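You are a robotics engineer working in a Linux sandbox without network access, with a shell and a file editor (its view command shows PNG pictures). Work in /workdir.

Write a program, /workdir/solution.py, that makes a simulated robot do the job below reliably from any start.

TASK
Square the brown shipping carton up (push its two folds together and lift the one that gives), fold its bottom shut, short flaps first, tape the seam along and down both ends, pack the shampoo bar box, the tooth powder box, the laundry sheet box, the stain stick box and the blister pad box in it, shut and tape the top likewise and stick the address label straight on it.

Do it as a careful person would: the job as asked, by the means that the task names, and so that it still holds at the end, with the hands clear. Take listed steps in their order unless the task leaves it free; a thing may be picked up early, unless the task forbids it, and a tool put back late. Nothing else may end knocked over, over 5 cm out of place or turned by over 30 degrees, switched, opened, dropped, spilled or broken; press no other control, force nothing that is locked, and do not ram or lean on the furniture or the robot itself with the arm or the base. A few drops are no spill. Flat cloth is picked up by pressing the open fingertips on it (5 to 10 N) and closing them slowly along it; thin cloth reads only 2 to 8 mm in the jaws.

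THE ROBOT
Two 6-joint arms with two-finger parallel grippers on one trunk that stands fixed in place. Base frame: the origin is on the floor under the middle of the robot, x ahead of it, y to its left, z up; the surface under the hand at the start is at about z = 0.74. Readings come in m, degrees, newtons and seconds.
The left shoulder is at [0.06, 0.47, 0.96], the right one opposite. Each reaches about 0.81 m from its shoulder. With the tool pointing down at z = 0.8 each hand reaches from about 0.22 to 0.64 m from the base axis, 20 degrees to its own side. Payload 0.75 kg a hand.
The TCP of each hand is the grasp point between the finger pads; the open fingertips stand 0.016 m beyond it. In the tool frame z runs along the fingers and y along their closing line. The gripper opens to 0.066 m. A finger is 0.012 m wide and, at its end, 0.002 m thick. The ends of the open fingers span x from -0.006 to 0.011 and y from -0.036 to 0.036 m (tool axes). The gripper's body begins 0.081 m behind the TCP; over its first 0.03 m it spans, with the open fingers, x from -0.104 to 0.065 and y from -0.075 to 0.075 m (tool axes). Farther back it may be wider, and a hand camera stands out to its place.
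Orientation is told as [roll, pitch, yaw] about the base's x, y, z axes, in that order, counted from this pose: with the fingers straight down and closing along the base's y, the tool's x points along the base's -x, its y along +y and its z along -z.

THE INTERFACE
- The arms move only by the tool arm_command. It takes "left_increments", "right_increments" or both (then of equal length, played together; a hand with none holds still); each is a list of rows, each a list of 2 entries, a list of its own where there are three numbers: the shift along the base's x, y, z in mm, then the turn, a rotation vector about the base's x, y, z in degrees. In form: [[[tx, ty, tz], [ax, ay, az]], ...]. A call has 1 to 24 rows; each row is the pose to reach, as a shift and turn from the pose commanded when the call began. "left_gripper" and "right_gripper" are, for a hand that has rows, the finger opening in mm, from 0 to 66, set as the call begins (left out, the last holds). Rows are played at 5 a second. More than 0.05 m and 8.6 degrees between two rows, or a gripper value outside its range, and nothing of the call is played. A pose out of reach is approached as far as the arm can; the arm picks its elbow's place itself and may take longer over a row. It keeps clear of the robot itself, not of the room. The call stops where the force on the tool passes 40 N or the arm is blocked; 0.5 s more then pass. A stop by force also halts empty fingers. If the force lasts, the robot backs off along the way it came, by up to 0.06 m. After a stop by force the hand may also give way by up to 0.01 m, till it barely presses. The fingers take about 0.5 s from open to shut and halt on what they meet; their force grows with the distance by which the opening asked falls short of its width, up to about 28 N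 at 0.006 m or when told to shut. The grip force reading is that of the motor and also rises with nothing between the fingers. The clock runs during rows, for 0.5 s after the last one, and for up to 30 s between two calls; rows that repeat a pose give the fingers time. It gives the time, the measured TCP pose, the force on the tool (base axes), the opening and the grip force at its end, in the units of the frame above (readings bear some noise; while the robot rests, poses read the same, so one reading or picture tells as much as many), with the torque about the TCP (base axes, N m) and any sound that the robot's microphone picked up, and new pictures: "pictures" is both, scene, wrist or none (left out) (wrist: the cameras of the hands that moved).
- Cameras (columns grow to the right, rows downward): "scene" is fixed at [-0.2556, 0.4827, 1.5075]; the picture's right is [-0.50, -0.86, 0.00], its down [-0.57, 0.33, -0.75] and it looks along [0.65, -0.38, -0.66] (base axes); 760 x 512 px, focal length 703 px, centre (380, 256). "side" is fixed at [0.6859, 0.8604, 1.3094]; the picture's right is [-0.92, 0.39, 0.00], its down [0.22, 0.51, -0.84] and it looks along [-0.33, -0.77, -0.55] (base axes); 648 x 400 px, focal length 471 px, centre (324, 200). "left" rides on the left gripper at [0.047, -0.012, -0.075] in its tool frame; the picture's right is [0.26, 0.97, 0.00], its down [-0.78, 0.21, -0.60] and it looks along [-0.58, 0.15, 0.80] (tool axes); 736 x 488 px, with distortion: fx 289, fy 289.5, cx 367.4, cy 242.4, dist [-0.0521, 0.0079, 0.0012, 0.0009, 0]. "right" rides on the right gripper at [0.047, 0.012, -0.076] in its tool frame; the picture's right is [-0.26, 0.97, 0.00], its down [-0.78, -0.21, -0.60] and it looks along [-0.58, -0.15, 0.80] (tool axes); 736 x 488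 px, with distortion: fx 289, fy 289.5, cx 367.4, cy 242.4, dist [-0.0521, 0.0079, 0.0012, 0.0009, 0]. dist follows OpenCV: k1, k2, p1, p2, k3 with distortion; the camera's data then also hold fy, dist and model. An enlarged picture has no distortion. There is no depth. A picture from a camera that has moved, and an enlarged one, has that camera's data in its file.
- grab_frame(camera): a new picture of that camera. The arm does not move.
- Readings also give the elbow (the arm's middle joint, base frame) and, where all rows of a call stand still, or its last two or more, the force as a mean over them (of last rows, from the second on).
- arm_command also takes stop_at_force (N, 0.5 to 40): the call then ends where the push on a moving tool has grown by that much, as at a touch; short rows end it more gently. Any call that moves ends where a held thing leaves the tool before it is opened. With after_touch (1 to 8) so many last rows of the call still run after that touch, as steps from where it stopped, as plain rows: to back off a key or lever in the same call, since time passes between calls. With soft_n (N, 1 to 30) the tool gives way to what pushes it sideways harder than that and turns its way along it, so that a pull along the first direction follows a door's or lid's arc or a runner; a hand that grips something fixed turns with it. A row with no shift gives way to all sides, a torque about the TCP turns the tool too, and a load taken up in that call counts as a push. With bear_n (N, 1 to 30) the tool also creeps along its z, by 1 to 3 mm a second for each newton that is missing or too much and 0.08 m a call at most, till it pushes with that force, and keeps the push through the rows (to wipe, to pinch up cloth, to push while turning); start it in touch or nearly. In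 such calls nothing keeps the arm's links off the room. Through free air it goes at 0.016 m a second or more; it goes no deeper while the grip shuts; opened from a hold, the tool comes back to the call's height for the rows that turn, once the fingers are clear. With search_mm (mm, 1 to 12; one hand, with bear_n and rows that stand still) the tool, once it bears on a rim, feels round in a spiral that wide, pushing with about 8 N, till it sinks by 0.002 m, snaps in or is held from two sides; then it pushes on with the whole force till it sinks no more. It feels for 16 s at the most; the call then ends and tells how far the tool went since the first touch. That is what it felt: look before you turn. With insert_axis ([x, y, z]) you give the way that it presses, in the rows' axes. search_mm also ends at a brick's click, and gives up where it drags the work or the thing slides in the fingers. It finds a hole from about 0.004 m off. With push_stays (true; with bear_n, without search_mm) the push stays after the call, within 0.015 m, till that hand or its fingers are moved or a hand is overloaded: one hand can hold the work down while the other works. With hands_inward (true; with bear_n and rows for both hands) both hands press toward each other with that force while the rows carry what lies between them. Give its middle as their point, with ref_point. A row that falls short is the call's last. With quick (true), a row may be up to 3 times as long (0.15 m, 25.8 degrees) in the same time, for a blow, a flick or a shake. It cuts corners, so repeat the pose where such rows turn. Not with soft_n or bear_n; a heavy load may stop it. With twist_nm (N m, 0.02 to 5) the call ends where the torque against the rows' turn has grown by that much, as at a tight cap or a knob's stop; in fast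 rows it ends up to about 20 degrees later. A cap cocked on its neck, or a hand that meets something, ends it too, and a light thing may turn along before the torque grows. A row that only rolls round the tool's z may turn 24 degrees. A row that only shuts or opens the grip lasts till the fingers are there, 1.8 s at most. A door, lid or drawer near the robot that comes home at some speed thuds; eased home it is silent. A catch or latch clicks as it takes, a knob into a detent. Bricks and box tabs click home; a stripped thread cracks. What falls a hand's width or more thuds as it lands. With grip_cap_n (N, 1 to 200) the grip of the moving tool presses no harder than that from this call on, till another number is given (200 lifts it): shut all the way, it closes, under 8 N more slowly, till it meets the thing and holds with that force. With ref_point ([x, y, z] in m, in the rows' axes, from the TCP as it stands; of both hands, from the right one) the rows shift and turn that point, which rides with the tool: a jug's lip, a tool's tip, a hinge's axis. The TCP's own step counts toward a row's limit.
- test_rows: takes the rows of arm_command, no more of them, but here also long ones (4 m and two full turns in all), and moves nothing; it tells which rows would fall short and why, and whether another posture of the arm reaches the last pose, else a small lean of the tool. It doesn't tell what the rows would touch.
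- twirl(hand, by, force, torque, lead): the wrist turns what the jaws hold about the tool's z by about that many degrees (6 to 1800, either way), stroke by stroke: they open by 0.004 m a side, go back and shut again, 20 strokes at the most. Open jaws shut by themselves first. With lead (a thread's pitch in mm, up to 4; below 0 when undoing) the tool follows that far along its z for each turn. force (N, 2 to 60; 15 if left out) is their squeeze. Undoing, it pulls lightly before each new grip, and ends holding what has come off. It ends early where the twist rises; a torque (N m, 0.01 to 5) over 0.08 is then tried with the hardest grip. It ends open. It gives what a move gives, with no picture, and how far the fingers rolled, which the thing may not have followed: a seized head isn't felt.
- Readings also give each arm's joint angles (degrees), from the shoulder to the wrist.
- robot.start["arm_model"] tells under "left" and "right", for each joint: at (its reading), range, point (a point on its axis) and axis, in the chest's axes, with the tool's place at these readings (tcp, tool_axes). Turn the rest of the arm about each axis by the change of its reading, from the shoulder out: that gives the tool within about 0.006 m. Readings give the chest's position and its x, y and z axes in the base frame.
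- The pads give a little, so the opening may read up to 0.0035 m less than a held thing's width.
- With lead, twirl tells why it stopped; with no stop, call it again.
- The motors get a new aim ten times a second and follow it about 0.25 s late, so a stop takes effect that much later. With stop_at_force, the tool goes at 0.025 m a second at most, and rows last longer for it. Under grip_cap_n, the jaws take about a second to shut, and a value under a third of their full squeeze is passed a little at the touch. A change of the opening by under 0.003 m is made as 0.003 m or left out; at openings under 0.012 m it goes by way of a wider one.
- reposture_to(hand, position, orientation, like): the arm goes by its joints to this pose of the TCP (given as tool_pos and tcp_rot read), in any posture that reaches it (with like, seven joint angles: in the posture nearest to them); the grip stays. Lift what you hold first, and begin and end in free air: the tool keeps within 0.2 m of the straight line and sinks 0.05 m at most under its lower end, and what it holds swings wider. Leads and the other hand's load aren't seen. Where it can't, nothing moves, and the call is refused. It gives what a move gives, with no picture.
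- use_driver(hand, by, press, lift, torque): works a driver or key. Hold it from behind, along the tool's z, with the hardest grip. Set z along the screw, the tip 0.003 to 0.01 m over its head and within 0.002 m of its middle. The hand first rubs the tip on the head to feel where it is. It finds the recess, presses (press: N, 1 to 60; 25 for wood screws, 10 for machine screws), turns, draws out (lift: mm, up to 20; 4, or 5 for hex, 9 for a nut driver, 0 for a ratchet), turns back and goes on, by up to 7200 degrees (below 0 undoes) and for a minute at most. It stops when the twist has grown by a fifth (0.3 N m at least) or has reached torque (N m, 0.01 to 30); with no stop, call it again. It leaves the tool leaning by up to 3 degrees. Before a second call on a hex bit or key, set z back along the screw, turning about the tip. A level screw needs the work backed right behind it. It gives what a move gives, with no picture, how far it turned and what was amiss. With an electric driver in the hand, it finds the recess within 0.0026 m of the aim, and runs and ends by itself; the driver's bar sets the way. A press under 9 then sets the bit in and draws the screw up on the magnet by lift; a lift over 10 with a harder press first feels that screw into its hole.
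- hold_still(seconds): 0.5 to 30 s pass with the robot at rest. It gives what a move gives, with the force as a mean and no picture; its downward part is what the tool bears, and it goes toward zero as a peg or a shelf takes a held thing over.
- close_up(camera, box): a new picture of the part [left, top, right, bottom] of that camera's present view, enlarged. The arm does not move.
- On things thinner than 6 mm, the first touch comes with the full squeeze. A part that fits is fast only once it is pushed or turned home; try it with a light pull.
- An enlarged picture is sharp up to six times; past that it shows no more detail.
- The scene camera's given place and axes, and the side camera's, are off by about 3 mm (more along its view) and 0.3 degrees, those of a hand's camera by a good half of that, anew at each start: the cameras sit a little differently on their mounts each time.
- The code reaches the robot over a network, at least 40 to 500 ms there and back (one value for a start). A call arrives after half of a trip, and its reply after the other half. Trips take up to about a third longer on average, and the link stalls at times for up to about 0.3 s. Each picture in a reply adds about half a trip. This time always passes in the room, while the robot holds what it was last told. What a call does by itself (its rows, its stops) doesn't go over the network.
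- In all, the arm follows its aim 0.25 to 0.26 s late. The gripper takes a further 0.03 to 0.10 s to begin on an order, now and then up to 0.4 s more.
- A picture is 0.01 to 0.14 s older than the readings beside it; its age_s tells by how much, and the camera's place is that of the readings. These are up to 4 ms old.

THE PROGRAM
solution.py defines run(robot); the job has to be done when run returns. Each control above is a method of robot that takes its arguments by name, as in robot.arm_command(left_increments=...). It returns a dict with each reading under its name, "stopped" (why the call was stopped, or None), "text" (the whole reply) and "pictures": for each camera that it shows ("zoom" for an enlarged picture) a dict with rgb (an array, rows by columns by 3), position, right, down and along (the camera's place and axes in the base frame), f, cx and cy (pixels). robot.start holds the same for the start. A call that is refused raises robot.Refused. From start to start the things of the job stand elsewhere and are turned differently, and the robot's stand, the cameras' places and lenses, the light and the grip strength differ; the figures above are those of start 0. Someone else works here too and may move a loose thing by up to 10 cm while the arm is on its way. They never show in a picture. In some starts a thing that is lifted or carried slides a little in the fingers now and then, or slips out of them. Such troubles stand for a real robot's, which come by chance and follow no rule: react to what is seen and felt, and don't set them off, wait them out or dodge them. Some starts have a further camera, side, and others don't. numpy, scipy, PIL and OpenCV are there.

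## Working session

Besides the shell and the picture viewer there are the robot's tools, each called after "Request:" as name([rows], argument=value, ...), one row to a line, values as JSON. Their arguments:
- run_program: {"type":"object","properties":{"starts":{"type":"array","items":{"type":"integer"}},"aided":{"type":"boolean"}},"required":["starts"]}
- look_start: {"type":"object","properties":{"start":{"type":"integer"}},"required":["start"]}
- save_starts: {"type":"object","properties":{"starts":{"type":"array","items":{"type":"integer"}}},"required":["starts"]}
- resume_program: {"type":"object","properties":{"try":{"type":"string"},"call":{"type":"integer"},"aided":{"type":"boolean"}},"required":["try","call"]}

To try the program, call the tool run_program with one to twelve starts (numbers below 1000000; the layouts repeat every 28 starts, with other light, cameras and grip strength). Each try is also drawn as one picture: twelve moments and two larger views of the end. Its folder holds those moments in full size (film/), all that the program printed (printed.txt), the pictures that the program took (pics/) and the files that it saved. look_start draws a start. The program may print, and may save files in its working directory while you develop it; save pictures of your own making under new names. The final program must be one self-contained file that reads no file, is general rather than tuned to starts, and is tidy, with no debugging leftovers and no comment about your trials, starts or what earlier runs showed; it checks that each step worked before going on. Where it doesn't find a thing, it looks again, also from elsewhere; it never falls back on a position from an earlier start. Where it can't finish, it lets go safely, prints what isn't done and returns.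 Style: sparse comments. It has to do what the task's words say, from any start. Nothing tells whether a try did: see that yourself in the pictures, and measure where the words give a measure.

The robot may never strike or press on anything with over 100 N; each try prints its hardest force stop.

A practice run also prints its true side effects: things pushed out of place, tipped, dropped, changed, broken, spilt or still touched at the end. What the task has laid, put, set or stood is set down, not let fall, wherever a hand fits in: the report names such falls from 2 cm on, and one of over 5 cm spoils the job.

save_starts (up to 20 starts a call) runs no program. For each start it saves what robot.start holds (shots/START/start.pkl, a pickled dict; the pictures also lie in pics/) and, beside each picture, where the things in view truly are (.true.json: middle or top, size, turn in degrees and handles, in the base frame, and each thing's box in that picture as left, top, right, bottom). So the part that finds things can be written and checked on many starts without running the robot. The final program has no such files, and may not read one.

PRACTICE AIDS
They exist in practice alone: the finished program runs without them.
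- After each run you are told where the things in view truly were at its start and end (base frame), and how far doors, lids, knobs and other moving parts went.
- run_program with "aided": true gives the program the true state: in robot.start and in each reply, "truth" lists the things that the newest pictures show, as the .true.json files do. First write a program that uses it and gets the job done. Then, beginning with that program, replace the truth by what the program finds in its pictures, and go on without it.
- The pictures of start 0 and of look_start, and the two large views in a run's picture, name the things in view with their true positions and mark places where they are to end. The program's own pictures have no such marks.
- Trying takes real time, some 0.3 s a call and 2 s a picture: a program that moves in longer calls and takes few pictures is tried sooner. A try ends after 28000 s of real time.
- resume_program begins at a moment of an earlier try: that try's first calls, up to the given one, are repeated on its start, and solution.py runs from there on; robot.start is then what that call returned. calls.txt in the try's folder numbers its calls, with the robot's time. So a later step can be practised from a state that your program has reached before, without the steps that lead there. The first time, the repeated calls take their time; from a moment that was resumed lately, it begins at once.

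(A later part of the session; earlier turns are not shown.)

```bash
cd /workdir; cat src/e_fit.py src/f_things.py src/f_things2.py
```

```text
def refine(residuals, x, spread, scale, rounds=2, worth=1):
    """Robust Gauss-Newton fit of x, held near 0 by its spread."""
    x = np.array(x, float)
    for _ in range(rounds):
        r = residuals(x)
        J = np.column_stack([(residuals(x + 0.01 * d) - r) / 0.01 for d in np.eye(len(x))])
        step = np.zeros(len(x))
        for _ in range(5):
            w = worth / (1 + ((r + J @ step) / scale) ** 2) / scale ** 2
            H = J.T @ (J * w[:, None]) + np.diag(spread ** -2.0)
            step = -np.linalg.solve(H, J.T @ (w * r) + x / spread ** 2)
        x += step
    return x, np.sqrt(np.diag(np.linalg.inv(H)))


class Outline:
    """Points on the edges of some blocks, and where pictures show the rim of their silhouette."""

    def __init__(self, blocks, weights, spacing):
        self.weights, rows = weights, []
        for k, block in enumerate(blocks):
            for axis, bit in enumerate((4, 2, 1)):
                n = round(block.size[axis] / spacing)
                rows += [(8 * k + a, 8 * k + a + bit, (i + 0.5) / n) for a in range(8) if not a & bit for i in range(n)]
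        self.a, self.b, self.s = map(np.array, zip(*rows))

    def points(self, blocks):
        corners = np.vstack([b.corners() for b in blocks])
        return corners[self.a] + self.s[:, None] * (corners[self.b] - corners[self.a])

    def rim(self, view, blocks, off):
        """Which points lie on the silhouette's rim, their pixels, outward normals and pixels per mm."""
        corners, points = np.vstack([b.corners() for b in blocks]), self.points(blocks)
        both, part = np.vstack([points, corners]), np.r_[self.a, :len(corners)] // 8
        depth, px = view.depth(both), view.project(both)
        mask = np.zeros(view.rgb.shape[:2], np.uint8)
        for k in range(len(blocks)):
            hull = px[(part == k) & (depth > 0.02)]
            if len(hull) > 2:
                cv2.fillConvexPoly(mask, cv2.convexHull((16 * hull).astype(np.int32)), 1, shift=4)
        px, depth = px[:len(points)], depth[:len(points)]
        t = view.project(points + 0.01 * (corners[self.b] - corners[self.a])) - px
        n = t[:, ::-1] * (1, -1) / (np.linalg.norm(t, axis=1, keepdims=True) + 1e-9)
        side = np.subtract(*(view.sample(mask, px + d * n, 9, cv2.INTER_NEAREST).astype(int) for d in (-1.7, 1.7)))
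        k = np.nonzero((np.abs(side) == 1) & (depth > 0.04))[0]
        zoom = view.f[0] / depth[k] / 1000
        n = n[k] * side[k, None]
        return k, px[k] + zoom[:, None] * off[:2] + n * off[2], n, zoom

    def across(self, view, px, n, steps):
        return self.weights[view.sample(view.kinds, px[:, None] + steps[..., None] * n[:, None], UNSEEN, cv2.INTER_NEAREST)]

    def find(self, view, blocks, off, reach):
        """Look across the rim, as far as `reach` mm, for where the thing's colours give way to others."""
        k, px, n, zoom = self.rim(view, blocks, off)
        if not len(k):
            return k, px, n, zoom
        pitch = np.maximum(reach * zoom, 3)[:, None] / 12
        steps = np.arange(-19.5, 20) * pitch
        total = np.cumsum(self.across(view, px, n, steps), 1)
        inner, outer = (total[:, 6:-6] - total[:, :-12]) / 6, (total[:, 12:] - total[:, 6:-6]) / 6
        places = steps[:, 6:-6] + pitch / 2
        best, rows = ((inner - outer) * (1 - 0.4 * (places / pitch / 14) ** 2)).argmax(1), np.arange(len(k))
        good = (inner[rows, best] > 0.45) & (outer[rows, best] < -0.45)
        return k[good], (px + places[rows, best, None] * n)[good], n[good], zoom[good]

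    def agreement(self, views, blocks, offs):
        """The share of the rim in sight that the pictures bear out, and how many points do."""
        good = bad = 0
        for view, off in zip(views, offs):
            k, px, n, zoom = self.rim(view, blocks, off)
            if len(k):
                inner, outer = self.across(view, px, n, np.maximum(4 * zoom, 2.5)[:, None] * (-1, 1)).T
                good, bad = good + np.sum((inner > 0) & (outer < 0)), bad + np.sum((inner < 0) | (outer > 0.9))
        return good / (good + bad + 3), good


class Fit:
    """A shape, given as blocks by its parameters, fitted to its silhouettes. Each picture may be a little off and its colours may bleed."""

    def __init__(self, views, shape, spread, weights, reach=25, spacing=0.012):
        outline, m = Outline(shape(np.zeros(len(spread))), weights, spacing), len(spread)
        spread = np.r_[spread, np.ravel([(v.slack, v.slack, 0.7) for v in views])]
        x = np.zeros(len(spread))
        for far in [reach] + [r for r in (40, 25, 15, 9, 5, 4) if r <= reach]:
            blocks = shape(x[:m])
            seen = [outline.find(v, blocks, off, far) for v, off in zip(views, x[m:].reshape(-1, 3))]
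            points = outline.points(blocks)
            slopes = np.array([(outline.points(shape(x[:m] + 0.1 * d)) - points) / 0.1 for d in np.eye(m)])

            def residuals(y, x=x):
                moved = points + np.tensordot(y[:m] - x[:m], slopes, 1)
                return np.concatenate([(((v.project(moved[k]) - px) * n).sum(1) + off[2]) / zoom + n @ off[:2]
                                       for v, (k, px, n, zoom), off in zip(views, seen, y[m:].reshape(-1, 3))])

            worth = np.concatenate([np.minimum(zoom, 1) * 15 / (len(k) + 30) for k, px, n, zoom in seen])
            x, doubt = refine(residuals, x, spread, max(far / 3, 1.5), 1, worth)
        self.x, self.doubt, self.offs = x[:m], doubt[:m], x[m:].reshape(-1, 3)
        self.share, self.support = outline.agreement(views, shape(self.x), self.offs)


class Plan:
    """The table from above, in cells."""

    CELL = 0.004
    XS, YS = np.arange(0.12, 0.92, CELL), np.arange(-0.8, 0.8, CELL)

    @classmethod
    def spots(cls, z):
        return grid(cls.XS, cls.YS, [z]).reshape(len(cls.XS), -1, 3)

    @classmethod
    def evidence(cls, views, weights, z):
        """What the pictures say of each cell at that height. Steep views count most."""
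        spots = cls.spots(z)
        votes = np.array([weights[v.kinds_at(spots)] for v in views])
        say = np.array([v.steepness(spots) ** 2 for v in views]) * (votes != 0)
        return ((votes * say).sum(0) / (say.sum(0) + 0.15)).astype(np.float32)

    @classmethod
    def search(cls, evidence, blocks, yaws, count=1, setting=None):
        """The likeliest places (x, y, yaw) for the footprint of the blocks, which stands out from its setting."""
        half = int((max(np.linalg.norm(b.corners()[:, :2], axis=1).max() for b in blocks + [setting or blocks[0]]) + 0.012) / cls.CELL) + 1
        span, scores = cls.CELL * np.arange(-half, half + 1), []
        for yaw in yaws:
            cells = grid(span, span, [0]) @ rot(Z, yaw)
            gap = lambda b: b.distance(cells + b.pose.p[2] * Z).reshape(len(span), -1)
            off = np.min([gap(b) for b in blocks], 0)
            inside, around = off <= 0, (off > 0) & (gap(setting) < 0 if setting else off < 0.012)
            kernel = inside / inside.sum() - (1 if setting else 0.5) * around / around.sum()
            scores.append(cv2.filter2D(evidence, -1, kernel.astype(np.float32), borderType=cv2.BORDER_CONSTANT))
        best, turn, places = np.max(scores, 0), np.argmax(scores, 0), []
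        for _ in range(count):
            i, j = np.unravel_index(best.argmax(), best.shape)
            places.append((cls.XS[i], cls.YS[j], yaws[turn[i, j]]))
            best[max(i - 10, 0):i + 11, max(j - 10, 0):j + 11] = -9
        return places

    @classmethod
    def read(cls, chart, points):
        i, j = (np.clip(np.rint((points[..., k] - axis[0]) / cls.CELL).astype(int), 0, len(axis) - 1) for k, axis in enumerate((cls.XS, cls.YS)))
        return chart[i, j]
LONG, SHORT, CARD = 0.24, 0.17, 0.0035
HALF_LONG, HALF_SHORT, FLAP, HALF = 0.051, 0.047, 0.086, 0.1366
TOP = HALF_LONG + CARD
FRONT, RIGHT, BACK, LEFT = range(4)
STAGES = OPEN, SHORT_IN, LONG_IN, SPRUNG, SHUT = (0, 0, 0, 0), (0, 56, 0, 56), (30, 80, 30, 80), (52, 87, 52, 87), (90, 90, 90, 90)
FLAT = Block((0, 0, 0.0062), (LONG + SHORT + 0.002, 2 * HALF - 0.002, 0.0085))
BOXES = {"shampoo bar": (GREEN, (0.07, 0.05, 0.034)), "tooth powder": (TEAL, (0.07, 0.045, 0.036)), "laundry sheet": (BLUE, (0.1, 0.052, 0.03)),
         "stain stick": (YELLOW, (0.095, 0.034, 0.032)), "blister pad": (PINK, (0.08, 0.048, 0.026))}
GUN_LEVEL, LABEL_LEVEL = TABLE + 0.029, TABLE + 0.075
GUN = [Block((-0.0885, -0.016, 0.003), (0.13, 0.02, 0.032)), Block(level(0.1227, -0.026, 0.003, -44.6), (0.075, 0.004, 0.048))]
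GUN += [Block(level(0.0356, 0.012, 0.003, a), (0.101, 0.02, 0.046)) for a in np.arange(0, 180, 22.5)]
GUN_HULL = [Block((-0.0885, -0.016, 0), (0.13, 0.024, 0.044)), Block((0.0356, 0, 0), (0.1, 0.12, 0.058)), Block((0.12, -0.028, 0), (0.07, 0.07, 0.058))]
LABEL = Block((0, 0, 0), (0.114, 0.076, 0.0004))
FEEDER = Block((0.026, 0, -0.038), (0.118, 0.12, 0.075))
CARDBOARD = weigh(([BROWN], 1), ([ORANGE], 0.8), ([BARE, WHITE], -1), ([GREEN, TEAL, BLUE, PINK], -0.7))
GUN_COLOURS = weigh(([RED, ORANGE], 1), ([PINK], 0.5), ([BARE, WHITE], -1), ([BROWN], -0.7))


def nudged(pose, x):
    return Pose(pose.p + vec(x[0], x[1], 0) / 1000, rot(Z, x[2]) @ pose.R)


def place(views, blocks, weights, guess, reach=25, spacing=0.01):
    """Slide and turn a thing on the table till it fits the pictures."""
    fit = Fit(views, lambda x: [b.at(nudged(guess, x)) for b in blocks], vec(40, 40, 25), weights, reach, spacing)
    fit.pose = nudged(guess, fit.x)
    return fit


def best_of(fits, share=0.5, support=12):
    """The first of the fits that is plainly right, else the best one that will do."""
    best = None
    for fit in fits:
        if fit.share > share and fit.support >= support and fit.doubt[:2].max() < 9 and (not best or fit.share > best.share):
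            best = fit
            if fit.share > 0.85:
                break
    return best


def kinds_over(views, block):
    return np.array([v.kinds_at(block.pose @ (grid(*[np.linspace(-0.48, 0.48, 6)] * 3) * block.size)) for v in views])


def share_of(views, block, *colours):
    """How much of the block shows these colours, where it is in sight."""
    kinds = kinds_over(views, block)
    return np.isin(kinds, colours).sum() / (np.sum(kinds < DARK) + 10)


def find_flat(views):
    """The flat carton's middle, its x toward the fold that gives. That is the end farther from the slots of the upper face."""
    places = Plan.search(Plan.evidence(views, CARDBOARD, TABLE + 0.01), [FLAT], np.arange(-150, 30, 5))
    fit = best_of(place(views, [FLAT], CARDBOARD, level(x, y, TABLE, yaw), 40, 0.015) for x, y, yaw in places)
    if fit:
        def slots(pose):
            dips = []
            for v in views:
                spots = pose @ grid(-0.035 + np.linspace(-0.012, 0.012, 25), np.r_[-0.12:-0.06:8j, 0.06:0.12:8j], [0.012]).reshape(25, -1, 3)
                light, card = v.sample(v.logs[..., 0], v.project(spots)), (v.kinds_at(spots) == BROWN)[[0, 1, -2, -1]].all(0)
                dips += list((np.median(light, 0) - light.min(0))[card])
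            return np.median(dips) if len(dips) > 3 else np.nan

        other = fit.pose.turned(Z, 180)
        return other if slots(other) > 1.5 * slots(fit.pose) + 0.05 else fit.pose


def find_box(views, name, near=None):
    """A box as it lies: a block whose x is the longer side of its footprint."""
    colour, (a, b, c) = BOXES[name]
    weights = weigh(([colour], 1), ([WHITE], 0.7 if colour == BLUE else 0.3), ([BARE], -1), ([BROWN], -0.7))
    if colour == BLUE:
        weights[PINK] = 0.6

    def fitted(size, guess):
        fit = place(views, [Block((0, 0, 0), size)], weights, guess, 15, 0.006)
        fit.block, fit.share = Block(fit.pose, size), fit.share - 0.08 * (size[2] != c)
        fit.share *= share_of(views, fit.block, colour) > 0.08 and np.mean(kinds_over(views, fit.block) < DARK, 1).max() > 0.5
        return fit

    def tries():
        if near:
            yield fitted(near.size, near.pose)
        for size in ((a, b, c), (a, c, b), (b, c, a)):
            z = TABLE + max(c, size[2] / 2)
            own = cv2.GaussianBlur(Plan.evidence(views, weigh((range(DARK), -0.01), ([colour], 1)), z), (0, 0), 5)
            own = cv2.dilate(own, cv2.getStructuringElement(cv2.MORPH_ELLIPSE, (35, 35))) if colour == BLUE else own
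            evidence = np.where(own > 0.25 * own.max(), Plan.evidence(views, weights, z), np.float32(-1))
            for x, y, yaw in Plan.search(evidence, [Block((0, 0, 0), size)], np.arange(0, 180, 15), 2 if size[2] == c else 1):
                yield fitted(size, level(x, y, TABLE + size[2] / 2, yaw))

    fit = best_of(tries())
    return fit and fit.block


def find_gun(views, near=None):
    def fitted(guess):
        fit = place(views, GUN, GUN_COLOURS, guess)
        fit.share *= share_of(views, GUN[0].at(fit.pose), RED) > 0.5
        return fit

    def tries():
        if near:
            yield fitted(near)
        for x, y, yaw in Plan.search(Plan.evidence(views, GUN_COLOURS, GUN_LEVEL + 0.015), GUN, np.arange(-180, 180, 10), 3):
            yield fitted(level(x, y, GUN_LEVEL, yaw))

    fit = best_of(tries(), 0.45, 20)
    return fit and fit.pose


def find_label(views, near=None):
    """The label's middle, its x pointing from the free end into the dark feeder."""
    def fitted(guess):
        steep = [v for v in views if v.steepness(guess.p) > 0.4] or views
        fit = place(steep, [LABEL], weigh(([WHITE], 1), ([DARK], -1), ([BARE], -0.7)), guess, 15, 0.006)
        rim = np.vstack([grid(np.linspace(-0.015, 0.07, 8), (-0.05, 0.05), [0]), grid([0.072], np.linspace(-0.04, 0.04, 8), [0])])
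        around = np.concatenate([v.kinds_at(fit.pose @ rim) for v in steep])
        fit.share *= np.sum(around == DARK) > 0.7 * np.sum(around != UNSEEN)
        return fit

    def tries():
        if near:
            yield fitted(near)
        evidence = Plan.evidence(views, weigh((range(DARK), 0.2), ([WHITE], 1), ([DARK], -1)), LABEL_LEVEL)
        for x, y, yaw in Plan.search(evidence, [LABEL], np.arange(-180, 180, 10), 4, FEEDER):
            yield fitted(level(x, y, LABEL_LEVEL, yaw))

    fit = best_of(tries(), 0.55)
    return fit and fit.pose


def find_table(views, least):
    """A frame on the table's front edge whose x points onto the table, and how far the table runs to the left of it."""
    spots = Plan.spots(TABLE)
    plans = [(v.sample(v.logs, v.project(spots)), v.kinds_at(spots) == BARE) for v in views]

    def rims(axis, way):
        onward = lambda chart, cells: np.roll(chart, -way * cells, axis)
        return sum(np.clip(np.linalg.norm(onward(logs, 1) - onward(logs, -1), axis=2) - 0.06, 0, 0.25)
                   * onward(bare, 2) * onward(bare, 5) * (onward(logs[..., 1], -2) > 3.6) for logs, bare in plans)

    front, line = rims(0, 1), grid([0], np.arange(-0.55, 0.55, 0.008), [0])
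    edge = max((level(x, 0, TABLE, yaw) for x in np.arange(0.14, 0.4, 0.004) for yaw in range(-12, 13)), key=lambda e: Plan.read(front, e @ line).sum())
    ys = np.arange(min(least, 0.75), 0.78, 0.004)
    ends = np.median(Plan.read(cv2.dilate(rims(1, -1), np.ones((1, 5))), edge @ grid(np.arange(0.02, 0.45, 0.008), ys, [0])).reshape(-1, len(ys)), 0)
    return edge, ys[ends.argmax()] if ends.max() > 0.05 else ys[-1]
class Carton:
    """The opened carton. Its x runs along the long walls, its z toward the upper flaps. Flap angles count inward."""

    def __init__(self, pose, corner=90.0, upper=OPEN, lower=OPEN):
        self.pose, self.corner, self.upper, self.lower, self.yaw = pose, corner, vec(*upper), vec(*lower), pose.yaw

    @property
    def standing(self):
        return self.pose.R[2, 2] > 0.9

    def but(self, **changes):
        return Carton(**{"pose": self.pose, "corner": self.corner, "upper": self.upper, "lower": self.lower, **changes})

    def hinge(self, k, end=1):
        """A flap's crease: x along it, y out of the carton, z along the unfolded flap."""
        sin, cos = sincos(self.corner)
        side = 1 if k in (RIGHT, BACK) else -1
        if k in (FRONT, BACK):
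            p, out = side * SHORT / 2 * vec(cos, sin, 0) + end * HALF_LONG * Z, side * Y
        else:
            p, out = side * LONG / 2 * X + end * HALF_SHORT * Z, side * vec(sin, -cos, 0)
        return self.pose @ Pose(p, np.column_stack([end * out[1] * X - end * out[0] * Y, out, end * Z]))

    def flap(self, k, angle):
        return self.hinge(k) @ Pose((0, 0, 0), rot(X, angle))

    def blocks(self):
        plates = []
        for k, (length, half) in enumerate(((LONG, HALF_LONG), (SHORT, HALF_SHORT)) * 2):
            plates.append(Block((0, CARD / 2, -half), (length + CARD, CARD, 2 * half)).at(self.hinge(k)))
            for end, angle in ((1, self.upper[k]), (-1, self.lower[k])):
                plates.append(Block((0, 0, FLAP / 2), (length - 0.005, CARD, FLAP)).at(self.hinge(k, end) @ Pose((0, CARD / 2, 0), rot(X, angle))))
        return plates

    def hull(self):
        corners = self.pose.inv() @ np.vstack([b.corners() for b in self.blocks()])
        return Block((corners.min(0) + corners.max(0)) / 2, np.ptp(corners, axis=0)).at(self.pose)

    def resting(self):
        return self.but(pose=self.pose.moved((TABLE - min(b.corners()[:, 2].min() for b in self.blocks())) * Z))


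def find_carton(views, guess, skew=3.0, flaps=4.0, others=()):
    """Fit the carton's place, its corner and its upper flaps, which may be off by about `skew` and `flaps` degrees."""
    def fitted(start):
        make = lambda x: start.but(pose=nudged(start.pose, x), corner=start.corner + x[3], upper=start.upper + x[4:]).resting()
        fit = Fit(views, lambda x: make(x).blocks(), np.r_[30, 30, 15, skew, np.zeros(4) + flaps], CARDBOARD, 25, 0.015)
        fit.carton = make(fit.x)
        return fit

    def tries():
        yield from map(fitted, (guess, *others))
        if guess.standing:
            yield from (fitted(guess.but(upper=upper)) for upper in STAGES if np.abs(guess.upper - upper).max() > 15)
        blocks = guess.resting().blocks()
        points = Outline(blocks, CARDBOARD, 0.04).points(blocks) - guess.pose.p
        shifts = grid(*[np.arange(-0.135, 0.14, 0.015)] * 2, [0])
        turns = np.arange(-50, 51, 10)
        scores = [sum(CARDBOARD[v.kinds_at(shifts[:, None] + guess.pose.p + points @ rot(Z, turn).T)].sum(1) for v in views) for turn in turns]
        k, n = np.unravel_index(np.argmax(scores), np.shape(scores))
        yield fitted(guess.but(pose=guess.pose.moved(shifts[n]).turned(Z, turns[k])))

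    fit = best_of(tries(), 0.6, 60)
    return fit and fit.carton
```

```bash
cd /workdir; cat src/g_calib.py src/h_watch.py src/i_boxes.py
```

```text
def flat_outline(slots):
    """Points on the rim of the flat carton's upper face, with the rim's direction and its outward side."""
    left, slot, right, gap = -(LONG + SHORT) / 2, (SHORT - LONG) / 2, (LONG + SHORT) / 2, 0.0025
    at = lambda u, w: vec(u, w, 0.0068 + 0.0059 * min((u - left) / SHORT, 1))
    sides = [(at(left, -0.045), at(left, 0.045), -X, 5), (at(right, -0.045), at(right, 0.045), X, 5)]
    for s in (1, -1):
        near, short, long = s * 0.055, s * 0.1338, s * HALF
        sides += [(at(left + gap, short), at(slot - gap, short), s * Y, 8), (at(slot + gap, long), at(right - gap, long), s * Y, 14),
                  (at(left + gap, near), at(left + gap, short), -X, 5), (at(right - gap, near), at(right - gap, long), X, 5)]
        if slots:
            sides += [(at(slot - gap, near), at(slot - gap, short), X, 4), (at(slot + gap, near), at(slot + gap, long), -X, 4)]
    rows = [(p, unit(b - a), out) for a, b, out, n in sides for p in np.linspace(a, b, n + 2)[1:-1]]
    return [np.array(column) for column in zip(*rows)]


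def flat_edges(view, camera, points, along, outward, reach):
    """Look across the rim, as far as `reach` pixels, for where the face's colour ends. Gives which points were found, the pixels and normals."""
    def tones(px):
        f = view.sample(view.logs, px)
        return np.stack([f[..., 0] - f[..., 2], f[..., 0] - f[..., 1], f.mean(-1)], -1)

    inner = view.project(np.vstack([s * points + (1 - s) * points.mean(0) for s in (0.4, 0.7)]), camera)
    brown = view.sample(view.kinds, inner, UNSEEN, cv2.INTER_NEAREST) == BROWN
    inner = tones(inner[brown] if brown.sum() > 5 else inner)
    face = np.median(inner[inner[:, 2] > np.percentile(inner[:, 2], 85) - 0.5], 0)
    px = view.project(points, camera)
    t = view.project(points + 1e-3 * along, camera) - px
    t /= np.linalg.norm(t, axis=1)[:, None] + 1e-9
    n = t[:, ::-1] * (1, -1)
    n *= np.sign(((view.project(points + 1e-3 * outward, camera) - px) * n).sum(1))[:, None]
    s = np.arange(-reach - 3, reach + 3.1, 0.5)
    profile = np.mean([tones(px[:, None] + s[:, None] * n[:, None] + k * t[:, None]) for k in (-1, 0, 1)], 0)
    f = np.dstack([profile[..., 0], np.exp(profile[..., 2] - face[2])])
    inside = (np.abs(profile[:, :-6] - face) < (0.15, 0.07, 0.5)).all(2)
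    step = np.linalg.norm(f[:, 6:] - f[:, :-6], axis=2) * inside * np.exp(-0.5 * (s[3:-3] / reach) ** 2)
    k, rows = step.argmax(1), np.arange(len(px))
    fine = np.linalg.norm(f[:, 4:-2] - f[:, 2:-4], axis=2)
    w = np.maximum(fine - 0.3 * fine[rows, k][:, None], 0) * (np.abs(np.arange(step.shape[1]) - k[:, None]) <= 3)
    found = px + ((w * s[3:-3]).sum(1) / (w.sum(1) + 1e-9))[:, None] * n
    good = (step[rows, k] > 0.2) & (tones(found + 7 * n)[:, 2] > face[2] - 0.9)
    return np.nonzero(good)[0], found[good], n[good]


def calibrate(views, arms, flat, first_reach=45):
    """Fit the joints' zero errors, the cameras' mounts and the flat carton's pose to pictures of it. Also gives the worst picture's share of good edges."""
    names = sorted({v.name for v in views})
    spread = np.r_[8, 8, 1.5, [1.2, 0.7, 0.5, 3.5, 1.2, 3.5] * 2,
                   np.ravel([(1.2, 1.2, 1.2, 0.2, 0.2, 0.2) if name in arms else (2, 2, 3, 0.2, 0.2, 0.2) for name in names])]
    bent = [v.q + Arm.FLEX * arms[v.name].chain.torques(v.q) if v.name in arms else None for v in views]

    def parts(x):
        return dict(zip(arms, x[3:15].reshape(2, 6))), {name: Pose(y[:3] / 1000, from_rotvec(y[3:])) for name, y in zip(names, x[15:].reshape(-1, 6))}

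    def cameras(x):
        offsets, mounts = parts(x)
        return [(v.told if q is None else arms[v.name].chain.forward(q + offsets[v.name]) @ v.mount) @ mounts[v.name] for v, q in zip(views, bent)]

    def misses(x):
        rim = nudged(flat, x) @ points
        return [((v.project(rim[k], camera) - px) * n).sum(1) for v, camera, (k, px, n) in zip(views, cameras(x), seen)]

    x = np.zeros(len(spread))
    for reach in (first_reach, 30, 18, 10, 5, 3):
        points, along, outward = flat_outline(reach <= 5)
        pose = nudged(flat, x)
        seen = [flat_edges(v, camera, pose @ points, along @ pose.R.T, outward @ pose.R.T, reach) for v, camera in zip(views, cameras(x))]
        x = refine(lambda y: np.concatenate(misses(y)), x, spread, max(reach / 4, 0.8))[0]
    return nudged(flat, x), *parts(x), min(np.sum(np.abs(r) < 1.5) / len(points) for v, r in zip(views, misses(x)) if v.name in arms)
class Watching(Machine):
    """Keeps track of where things are."""

    def __init__(self, robot):
        super().__init__(robot)
        self.fixed = {name: View(p, name) for name, p in robot.start["pictures"].items() if name in ("scene", "side")}
        self.tables, self.mounts, self.boxes, self.zones = {}, {}, {}, []
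        self.flat = self.carton = self.gun = self.label = None

    def obstacles(self, but=None):
        skip = but, self.left.cargo, self.right.cargo
        blocks = [box for name, box in self.boxes.items() if name not in skip]
        if self.gun and "gun" not in skip:
            blocks += [b.at(self.gun) for b in GUN_HULL]
        if self.label:
            blocks.append(FEEDER.at(self.label))
        if self.carton:
            blocks.append(self.carton.hull())
        return blocks

    def picture(self, name, at=None, half=0.25):
        """A hand camera's view, or a fixed camera's, enlarged round a place."""
        whole, box = self.fixed.get(name), None
        if whole and at is not None:
            span = whole.size / whole.size[1] * whole.f[0] * half / norm(whole.pose.p - at)
            box = np.clip(whole.project(at) + np.outer((-1, 1), span), 0, whole.size).astype(int)
        if box is not None and np.ptp(box, axis=0).min() > 30:
            view = View(self.robot.close_up(camera=name, box=box.ravel().tolist())["pictures"]["zoom"], name)
        else:
            view = View(self.robot.grab_frame(camera=name)["pictures"][name], name)
        if not whole:
            arm = self.arms[name]
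            view.q, view.mount, view.slack = arm.q.copy(), arm.told.inv() @ view.told, 20
            view.pose, view.hidden = arm.pose @ view.mount, [arm.pose @ points for points in arm.in_sight()]
        if self.mounts:
            view.pose, view.slack = view.pose @ self.mounts[name], 2
        view.table = self.tables[name] if name in self.tables else table_colour([view])
        return view

    def look(self, at=None, half=0.25, hands=HANDS):
        return [self.picture(name, at, half) for name in (*self.fixed, *hands)]

    def past_carton(self, views):
        """The views, with the carton blanked out."""
        for view in views if self.carton else ():
            view.hidden.append(self.carton.hull().corners())
        return views

    def facing(self, arm, eye, at):
        """A handy pose at `eye` from which the hand's camera sees a place."""
        def cost(pose):
            q, margin = arm.chain.solve(pose)
            return np.abs(q - arm.q).max() - 20 * min(margin, q[4] - 10, 20) - 2e4 * min(arm.room(pose, 0.066, blocks)[0], 0.03)

        d, blocks = unit(at - eye), self.obstacles()
        return min((Pose(eye, rot(d, roll) @ aim(d, X) @ rot(Y, 17)) for roll in range(0, 360, 30)), key=cost)

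    def watch(self, at, find, what, hands=HANDS, offset=(-0.06, 0.28, 0.21), half=0.25):
        """Look at a place with the hands drawn back to their sides, and again from elsewhere if `find` gives nothing."""
        for k, shift in enumerate(((0, 0, 0), (0.07, 0.03, 0.05), (-0.05, -0.06, 0.1))):
            eyes = {name: at + (vec(*offset) + shift) * (1, 1 if name == "left" else -1, 1) for name in hands}
            self.swing(**{name: self.facing(self.arms[name], eye, at) for name, eye in eyes.items()},
                       grip={name: 66 for name in hands if not self.arms[name].cargo}, rest=1)
            found = find(self.look(at, half + 0.12 * k, hands))
            if found:
                return found
        raise Trouble(f"{what} is not to be seen where it should be")

    def see_flat(self):
        self.flat = self.watch(self.flat.p if self.flat else vec(0.42, 0, TABLE), find_flat, "the flat carton", offset=(-0.06, 0.22, 0.26), half=0.3)
        return self.flat

    def see_carton(self, guess=None, **looseness):
        self.carton = guess = (guess or self.carton).resting()
        self.carton = self.watch(guess.pose.p, lambda views: find_carton(views, guess, **looseness), "the carton")
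        return self.carton

    def glance(self, **looseness):
        """Check on the carton without moving the hands."""
        self.carton = find_carton(self.look(self.carton.pose.p), self.carton, **looseness) or self.carton
        return self.carton

    def see_gun(self):
        self.gun = self.watch(self.gun.p, lambda views: find_gun(self.past_carton(views), self.gun), "the tape gun", ["right"], (-0.1, 0.02, 0.22), 0.2)

    def see_label(self):
        self.label = self.watch(self.label.p, lambda views: find_label(views, self.label), "the label", ["right"], (-0.08, 0, 0.15), 0.12)

    def learn_arms(self):
        """Look at the flat carton from several postures to learn where the hands truly are."""
        self.mounts = {}
        self.flat = find_flat(self.look(hands=())) or self.see_flat()
        views = self.look(hands=())
        for x, y, z, roll in ((0.33, 0.14, 0.96, -30), (0.27, 0.32, 0.94, -100), (0.47, 0.28, 0.94, -95), (0.52, 0.38, 0.94, 105)):
            eyes = [(vec(x, side * y, z), unit(self.flat.p - vec(x, side * y, z)), side * roll) for side in (1, -1)]
            self.swing(*[Pose(p, rot(d, spin) @ aim(d, np.cross(Z, d)) @ rot(Y, 17)) for p, d, spin in eyes], rest=1)
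            for name, arm in self.arms.items():
                arm.learn()
                views.append(self.picture(name))
        fit = next((fit for fit in (calibrate(views, self.arms, self.flat, reach) for reach in (45, 70, 30)) if fit[3] > 0.25), None)
        if not fit:
            raise Trouble("the pictures of the flat carton don't agree")
        self.flat, offsets, self.mounts, _ = fit
        self.tables = {name: table_colour([v for v in views if v.name == name]) for name in self.mounts}
        for name, arm in self.arms.items():
            arm.offset = offsets[name]
            arm.let_be()

    def chart_table(self, views):
        """Note where a box may be put."""
        spots = Plan.spots(TABLE)
        self.edge, end = find_table(views, max(box.corners()[:, 1].max() for box in self.boxes.values()) + 0.01)
        self.bare = Plan.evidence(views, weigh((range(DARK), -1), ([BARE], 1)), TABLE) > 0.3
        for box in self.boxes.values():
            self.bare |= box.distance(spots) < 0.02
        along, across, _ = (self.edge.inv() @ spots).transpose(2, 0, 1)
        self.bare &= (along > 0) & (across < end - 0.015)

    def survey(self):
        """Find the table's edge, the boxes, the tape gun and the label."""
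        views, found = self.look(hands=()), {}
        finders = {"tape gun": find_gun, "label": find_label, **{name: partial(find_box, name=name) for name in BOXES}}
        for k, (left, right) in enumerate((((0.3, 0.36), (0.33, -0.28)), ((0.48, 0.28), (0.46, -0.42)), ((0.48, 0.5), (0.3, -0.5)), ((0.44, 0.12), (0.44, -0.16)))):
            self.swing(*[Pose((*p, 1.03), hand(0, 90)) for p in (left, right)], rest=1)
            views += [self.picture(name) for name in HANDS]
            if k:
                found = {name: found.get(name) or find(views) for name, find in finders.items()}
                if all(found.values()):
                    self.gun, self.label, self.boxes = found.pop("tape gun"), found.pop("label"), found
                    return self.chart_table(views)
        raise Trouble("not found: " + ", ".join(name for name in found if not found[name]))
ANY_GRIP = range(0, 51, 10), (0, 0.014, 0.028)
# In the order of packing: the hand's pitches and shifts on the box, the carton's end that it goes to, and its lean there.
STOWAGE = {"shampoo bar": ((23, 18), (0.012, 0.018), 1, 20), "tooth powder": ((31, 26), (0.005, 0.015), 1, -20),
           "blister pad": ((-3, -8, 2), (-0.016, -0.023), -1, 20), "stain stick": ((0, -6, 4), (-0.018, -0.028), -1, -20),
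           "laundry sheet": ((14, 8, 20, 28), (0, 0.012, -0.012), 0, 0)}


def box_grip(box, pitch, shift):
    """The hand in the box's frame, leaning toward its x."""
    R, top = hand(0, 90 - pitch), box.size[2] / 2
    return Pose((-shift, 0, max(0.005 - top, top - 0.026) - (fingers(0.066) @ R.T)[:, 2].min()), R)


def jaws_for(box):
    return min(box.size[1] + 0.022, 0.066)


def best_grip(arm, box, blocks, pitches, shifts):
    """The roomiest way to take a box: the box as it will be held, and the hand in its frame."""
    best = -np.inf, None
    for pitch, shift in grid(pitches, shifts):
        grip, worth = box_grip(box, pitch, shift), -0.1 * abs(pitch - pitches[0]) - 100 * abs(shift - shifts[0])
        for held in (box.pose, box.pose.turned(Z, 180)) if worth + 10 > best[0] else ():
            gap, margin = arm.room(held @ grip, jaws_for(box), blocks)
            score = worth + min(1000 * gap - 2, margin - 3, 10)
            if gap > 0.002 and margin > 3 and score > best[0]:
                best = score, (Block(held, box.size), grip)
    return best[1]


def footprint(box):
    return box.pose @ (grid(np.linspace(-0.5, 0.5, 5), (-0.5, 0, 0.5), [-0.4]) * box.size)


class Handling(Watching):
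    """Picks boxes up and puts them aside."""

    def sighted(self, arm, name, box):
        """The box as it shows from close by."""
        views = [self.picture(arm.name)]
        seen = find_box(views, name, box) or find_box(views + self.look(box.pose.p, 0.15, ()), name, box)
        self.boxes[name] = seen or box
        if not seen or seen.size[2] != box.size[2] or np.any(np.array(seen.pose.gap(box.pose)) > (0.015, 12)):
            raise Trouble(f"the {name} box is not where it was")
        return seen

    def still_there(self, arm, name, box):
        views = [self.picture(arm.name)]
        if share_of(views, box, BARE, BROWN) > max(0.45, 3 * share_of(views, box, BOXES[name][0])):
            raise Trouble(f"the {name} box has been moved")

    def pick(self, arm, name, box, grip):
        """Take a box after a last look at it, and lift it clear of the others."""
        blocks, grasp, jaws = self.obstacles(name), box.pose @ grip, jaws_for(box)
        backs = [grasp.moved(up * Z - back * grasp.R[:, 2]) for back, up in ((0.1, 0.01), (0.07, 0.05), (0.04, 0.08))]
        aloof = next((p for p in backs if np.all(np.array(arm.room(p, jaws, blocks)) > (0.006, 3))), backs[-1])
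        arm.point = vec(0, 0, 0)
        self.swing(**{arm.name: aloof}, grip={arm.name: 66})
        self.settle(arm, within=0.0015)
        box = self.sighted(arm, name, box)
        grasp = box.pose @ grip
        self.move(**{arm.name: grasp.moved(0.005 * Z - 0.04 * grasp.R[:, 2])}, grip={arm.name: 1000 * jaws}, rest=1)
        self.settle(arm, within=0.0015)
        self.still_there(arm, name, box)
        self.move(**{arm.name: grasp}, speed=0.06)
        self.move(grip={arm.name: 0}, rest=4, grip_cap_n=9)
        if not -0.008 < arm.width - box.size[1] < 0.005:
            raise Trouble(f"the jaws missed the {name} box")
        arm.load, arm.held, arm.cargo = [(-0.7 * Z, vec(0, 0, 0))], [Block(grip.inv(), box.size)], name
        self.move(**{arm.name: grasp.moved(0.055 * Z)})

    def set_down(self, arm, pose, jaws):
        self.move(**{arm.name: pose.moved(0.012 * Z)}, speed=0.1)
        self.settle(arm, within=0.002)
        if arm.width < 0.015:
            raise Trouble(f"the {arm.cargo} box slipped out")
        self.move(**{arm.name: pose}, speed=0.04)
        arm.empty()
        self.move(grip={arm.name: 1000 * jaws}, rest=2, grip_cap_n=200)

    def put_down(self, arm, there):
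        """Set the box in the hand down on the table."""
        name, goal = arm.cargo, there.pose @ arm.held[0].pose.inv()
        self.swing(**{arm.name: goal.moved(0.055 * Z)})
        self.set_down(arm, goal, jaws_for(there))
        self.boxes[name] = there
        self.move(**{arm.name: [goal.moved(-0.04 * goal.R[:, 2]), goal.moved(0.06 * Z - 0.08 * goal.R[:, 2])]})

    def handy(self, name, box):
        """How the left hand can take a box for packing while the carton stands at the work place."""
        upright = [] if self.carton else [Block((0, 0, 0.095), (0.26, 0.19, 0.19)).at(self.place)]
        return best_grip(self.left, box, self.obstacles(name) + upright, *STOWAGE[name][:2])

    def parking(self, arm, name, box, grip, zones):
        """A free place for a box that is handy for the left hand. The right hand passes it on by way of the flat carton."""
        blocks, shoulder, spots = self.obstacles(name), self.left.chain.shoulder, []
        relay = arm is self.right and self.flat
        taken = blocks if relay else blocks + [Block(zone.pose, zone.size - 0.01) for zone in zones]
        for spot in self.flat @ grid(np.arange(-0.15, 0.16, 0.03), (-0.06, 0, 0.06), [0.011]) if relay else grid(
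                np.arange(self.edge.p[0] + 0.06, 0.67, 0.02), np.arange(-0.1, 0.68, 0.02), [TABLE]):
            for turn in (0, 25, -25, 50, -50, 90, -90):
                there = Block(level(*spot + box.size[2] / 2 * Z, heading(spot - shoulder) + turn), box.size)
                gap = min(b.distance(footprint(there)).min() for b in taken)
                if gap > 0.018 and (relay or Plan.read(self.bare, footprint(Block(there.pose, box.size + 0.03))).mean() > 0.9):
                    spots.append((min(gap, 0.05) - 0.2 * abs(norm((spot - shoulder)[:2]) - 0.42) - 0.0001 * abs(turn), there))
        for _, there in sorted(spots, key=lambda s: -s[0]):
            if np.all(np.array(arm.room(there.pose @ grip, jaws_for(box), blocks)) > (0.008, 10)):
                if self.handy(name, there) if arm is self.left else best_grip(self.left, there, blocks, ANY_GRIP[0], [0]):
                    return there

    def pull_in(self, arm, name, far):
        """Press the farther finger's pad on a box that lies too far out, and draw it toward the shoulder."""
        box, blocks = self.boxes[name], self.obstacles(name)
        out = heading(box.pose.p - arm.chain.shoulder)
        way, options = toward(out), []
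        for dip, side, near in grid((62, 56, 50, 44), (1, -1), (0, 0.005, 0.01)):
            jaws = min((box.size[2] - 0.006) / sincos(dip)[1], 0.066)
            pose = tip_at(box.pose.p + box.size[2] / 2 * Z - near * way, hand(out, dip, 90 * side), y=side * jaws / 2)
            gap, margin = np.min([arm.room(pose.moved(d), jaws, blocks) for d in (-0.005 * Z, -far * way)], 0)
            clear = box.distance(pose @ (fingers(jaws)[:6] * (1, side, 1))).min()
            options.append((min(1000 * gap, margin, 1000 * clear, 4) - 100 * near + 0.01 * dip, pose, jaws, side))
        _, pose, jaws, side = max(options, key=lambda option: option[0])
        arm.point = vec(0.0025, side * jaws / 2, 0.016)
        self.swing(**{arm.name: pose.moved(0.02 * Z - 0.08 * pose.R[:, 2])}, grip={arm.name: 66})
        self.settle(arm, within=0.0015)
        seen = self.sighted(arm, name, box)
        pose = pose.moved(seen.pose.p - box.pose.p)
        self.move(**{arm.name: pose.moved(0.012 * Z - 0.005 * way)}, grip={arm.name: 1000 * jaws}, speed=0.1)
        self.settle(arm, within=0.0015)
        self.still_there(arm, name, seen)
        self.move(**{arm.name: pose}, push={arm.name: -6 * Z}, speed=0.03)
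        self.move(**{arm.name: pose.moved(-far * way)}, speed=0.05, may_stop=True)
        self.move(**{arm.name: arm.goal.moved(0.08 * Z - 0.02 * way)}, push={arm.name: 0})
        self.boxes[name] = Block(box.pose.moved(-far * way), box.size)

    def put_aside(self, names, lanes=()):
        """Move the first of these boxes that can be taken to a better place, or else make one easier to take. Gives whether it did."""
        for arm, name in [(arm, name) for arm in self.arms.values() for name in names]:
            way = best_grip(arm, self.boxes[name], self.obstacles(name), *ANY_GRIP)
            there = way and self.parking(arm, name, *way, [*self.zones, *lanes])
            if there:
                self.pick(arm, name, *way)
                self.put_down(arm, there)
                return True
        for name in names:
            box = self.boxes[name]
            arm = min(self.arms.values(), key=lambda arm: norm(box.pose.p - arm.chain.shoulder))
            out = (box.pose.p - arm.chain.shoulder) * (1, 1, 0)
            takeable = lambda far: best_grip(arm, Block(box.pose.moved(-far * unit(out)), box.size), [], *ANY_GRIP)
            far = next((far + 0.02 * (far > 0) for far in np.arange(0, 0.15, 0.015) if takeable(far)), 0)
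            lane = Block(level(*box.pose.p - (far + 0.02) / 2 * unit(out), heading(out)), (far + 0.08, box.size[0] + 0.02, 0.1))
            others = [other for other in self.boxes if other != name and lane.distance(footprint(self.boxes[other])).min() < 0.03 * (not far)]
            if others and not lanes and self.put_aside(others, [lane]):
                return True
            if self.flat:  # The lower finger goes ahead of the box and must not push the flat carton off the table.
                far = min(far, FLAT.at(self.flat).distance(box.pose.p) + self.flat.p[0] - self.edge.p[0] - 0.115)
            if far > 0.02:
                self.pull_in(arm, name, far)
                return True
        return False

    def find_boxes(self):
        """Look for the boxes that are still on the table. Gives the names of those that don't show."""
        if self.right.goal.p[1] > -0.25:
            self.swing(right=Pose((0.35, -0.35, 1.03), hand(0, 90)))
        views = self.past_carton(self.look(hands=()))
        for x, y in ((0.33, 0.33), (0.48, 0.24), (0.46, 0.48), (0.42, 0.1)):
            self.swing(Pose((x, y, 1.04), hand(0, 90)), grip={"left": 66}, rest=1)
            views += self.past_carton([self.picture("left")])
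            found = {name: find_box(views, name, box) for name, box in self.boxes.items()}
            self.boxes.update({name: box for name, box in found.items() if box})
            if all(found.values()):
                break
        self.flat = self.flat and (find_flat(views) or self.flat)
        return [name for name, box in found.items() if not box]
```

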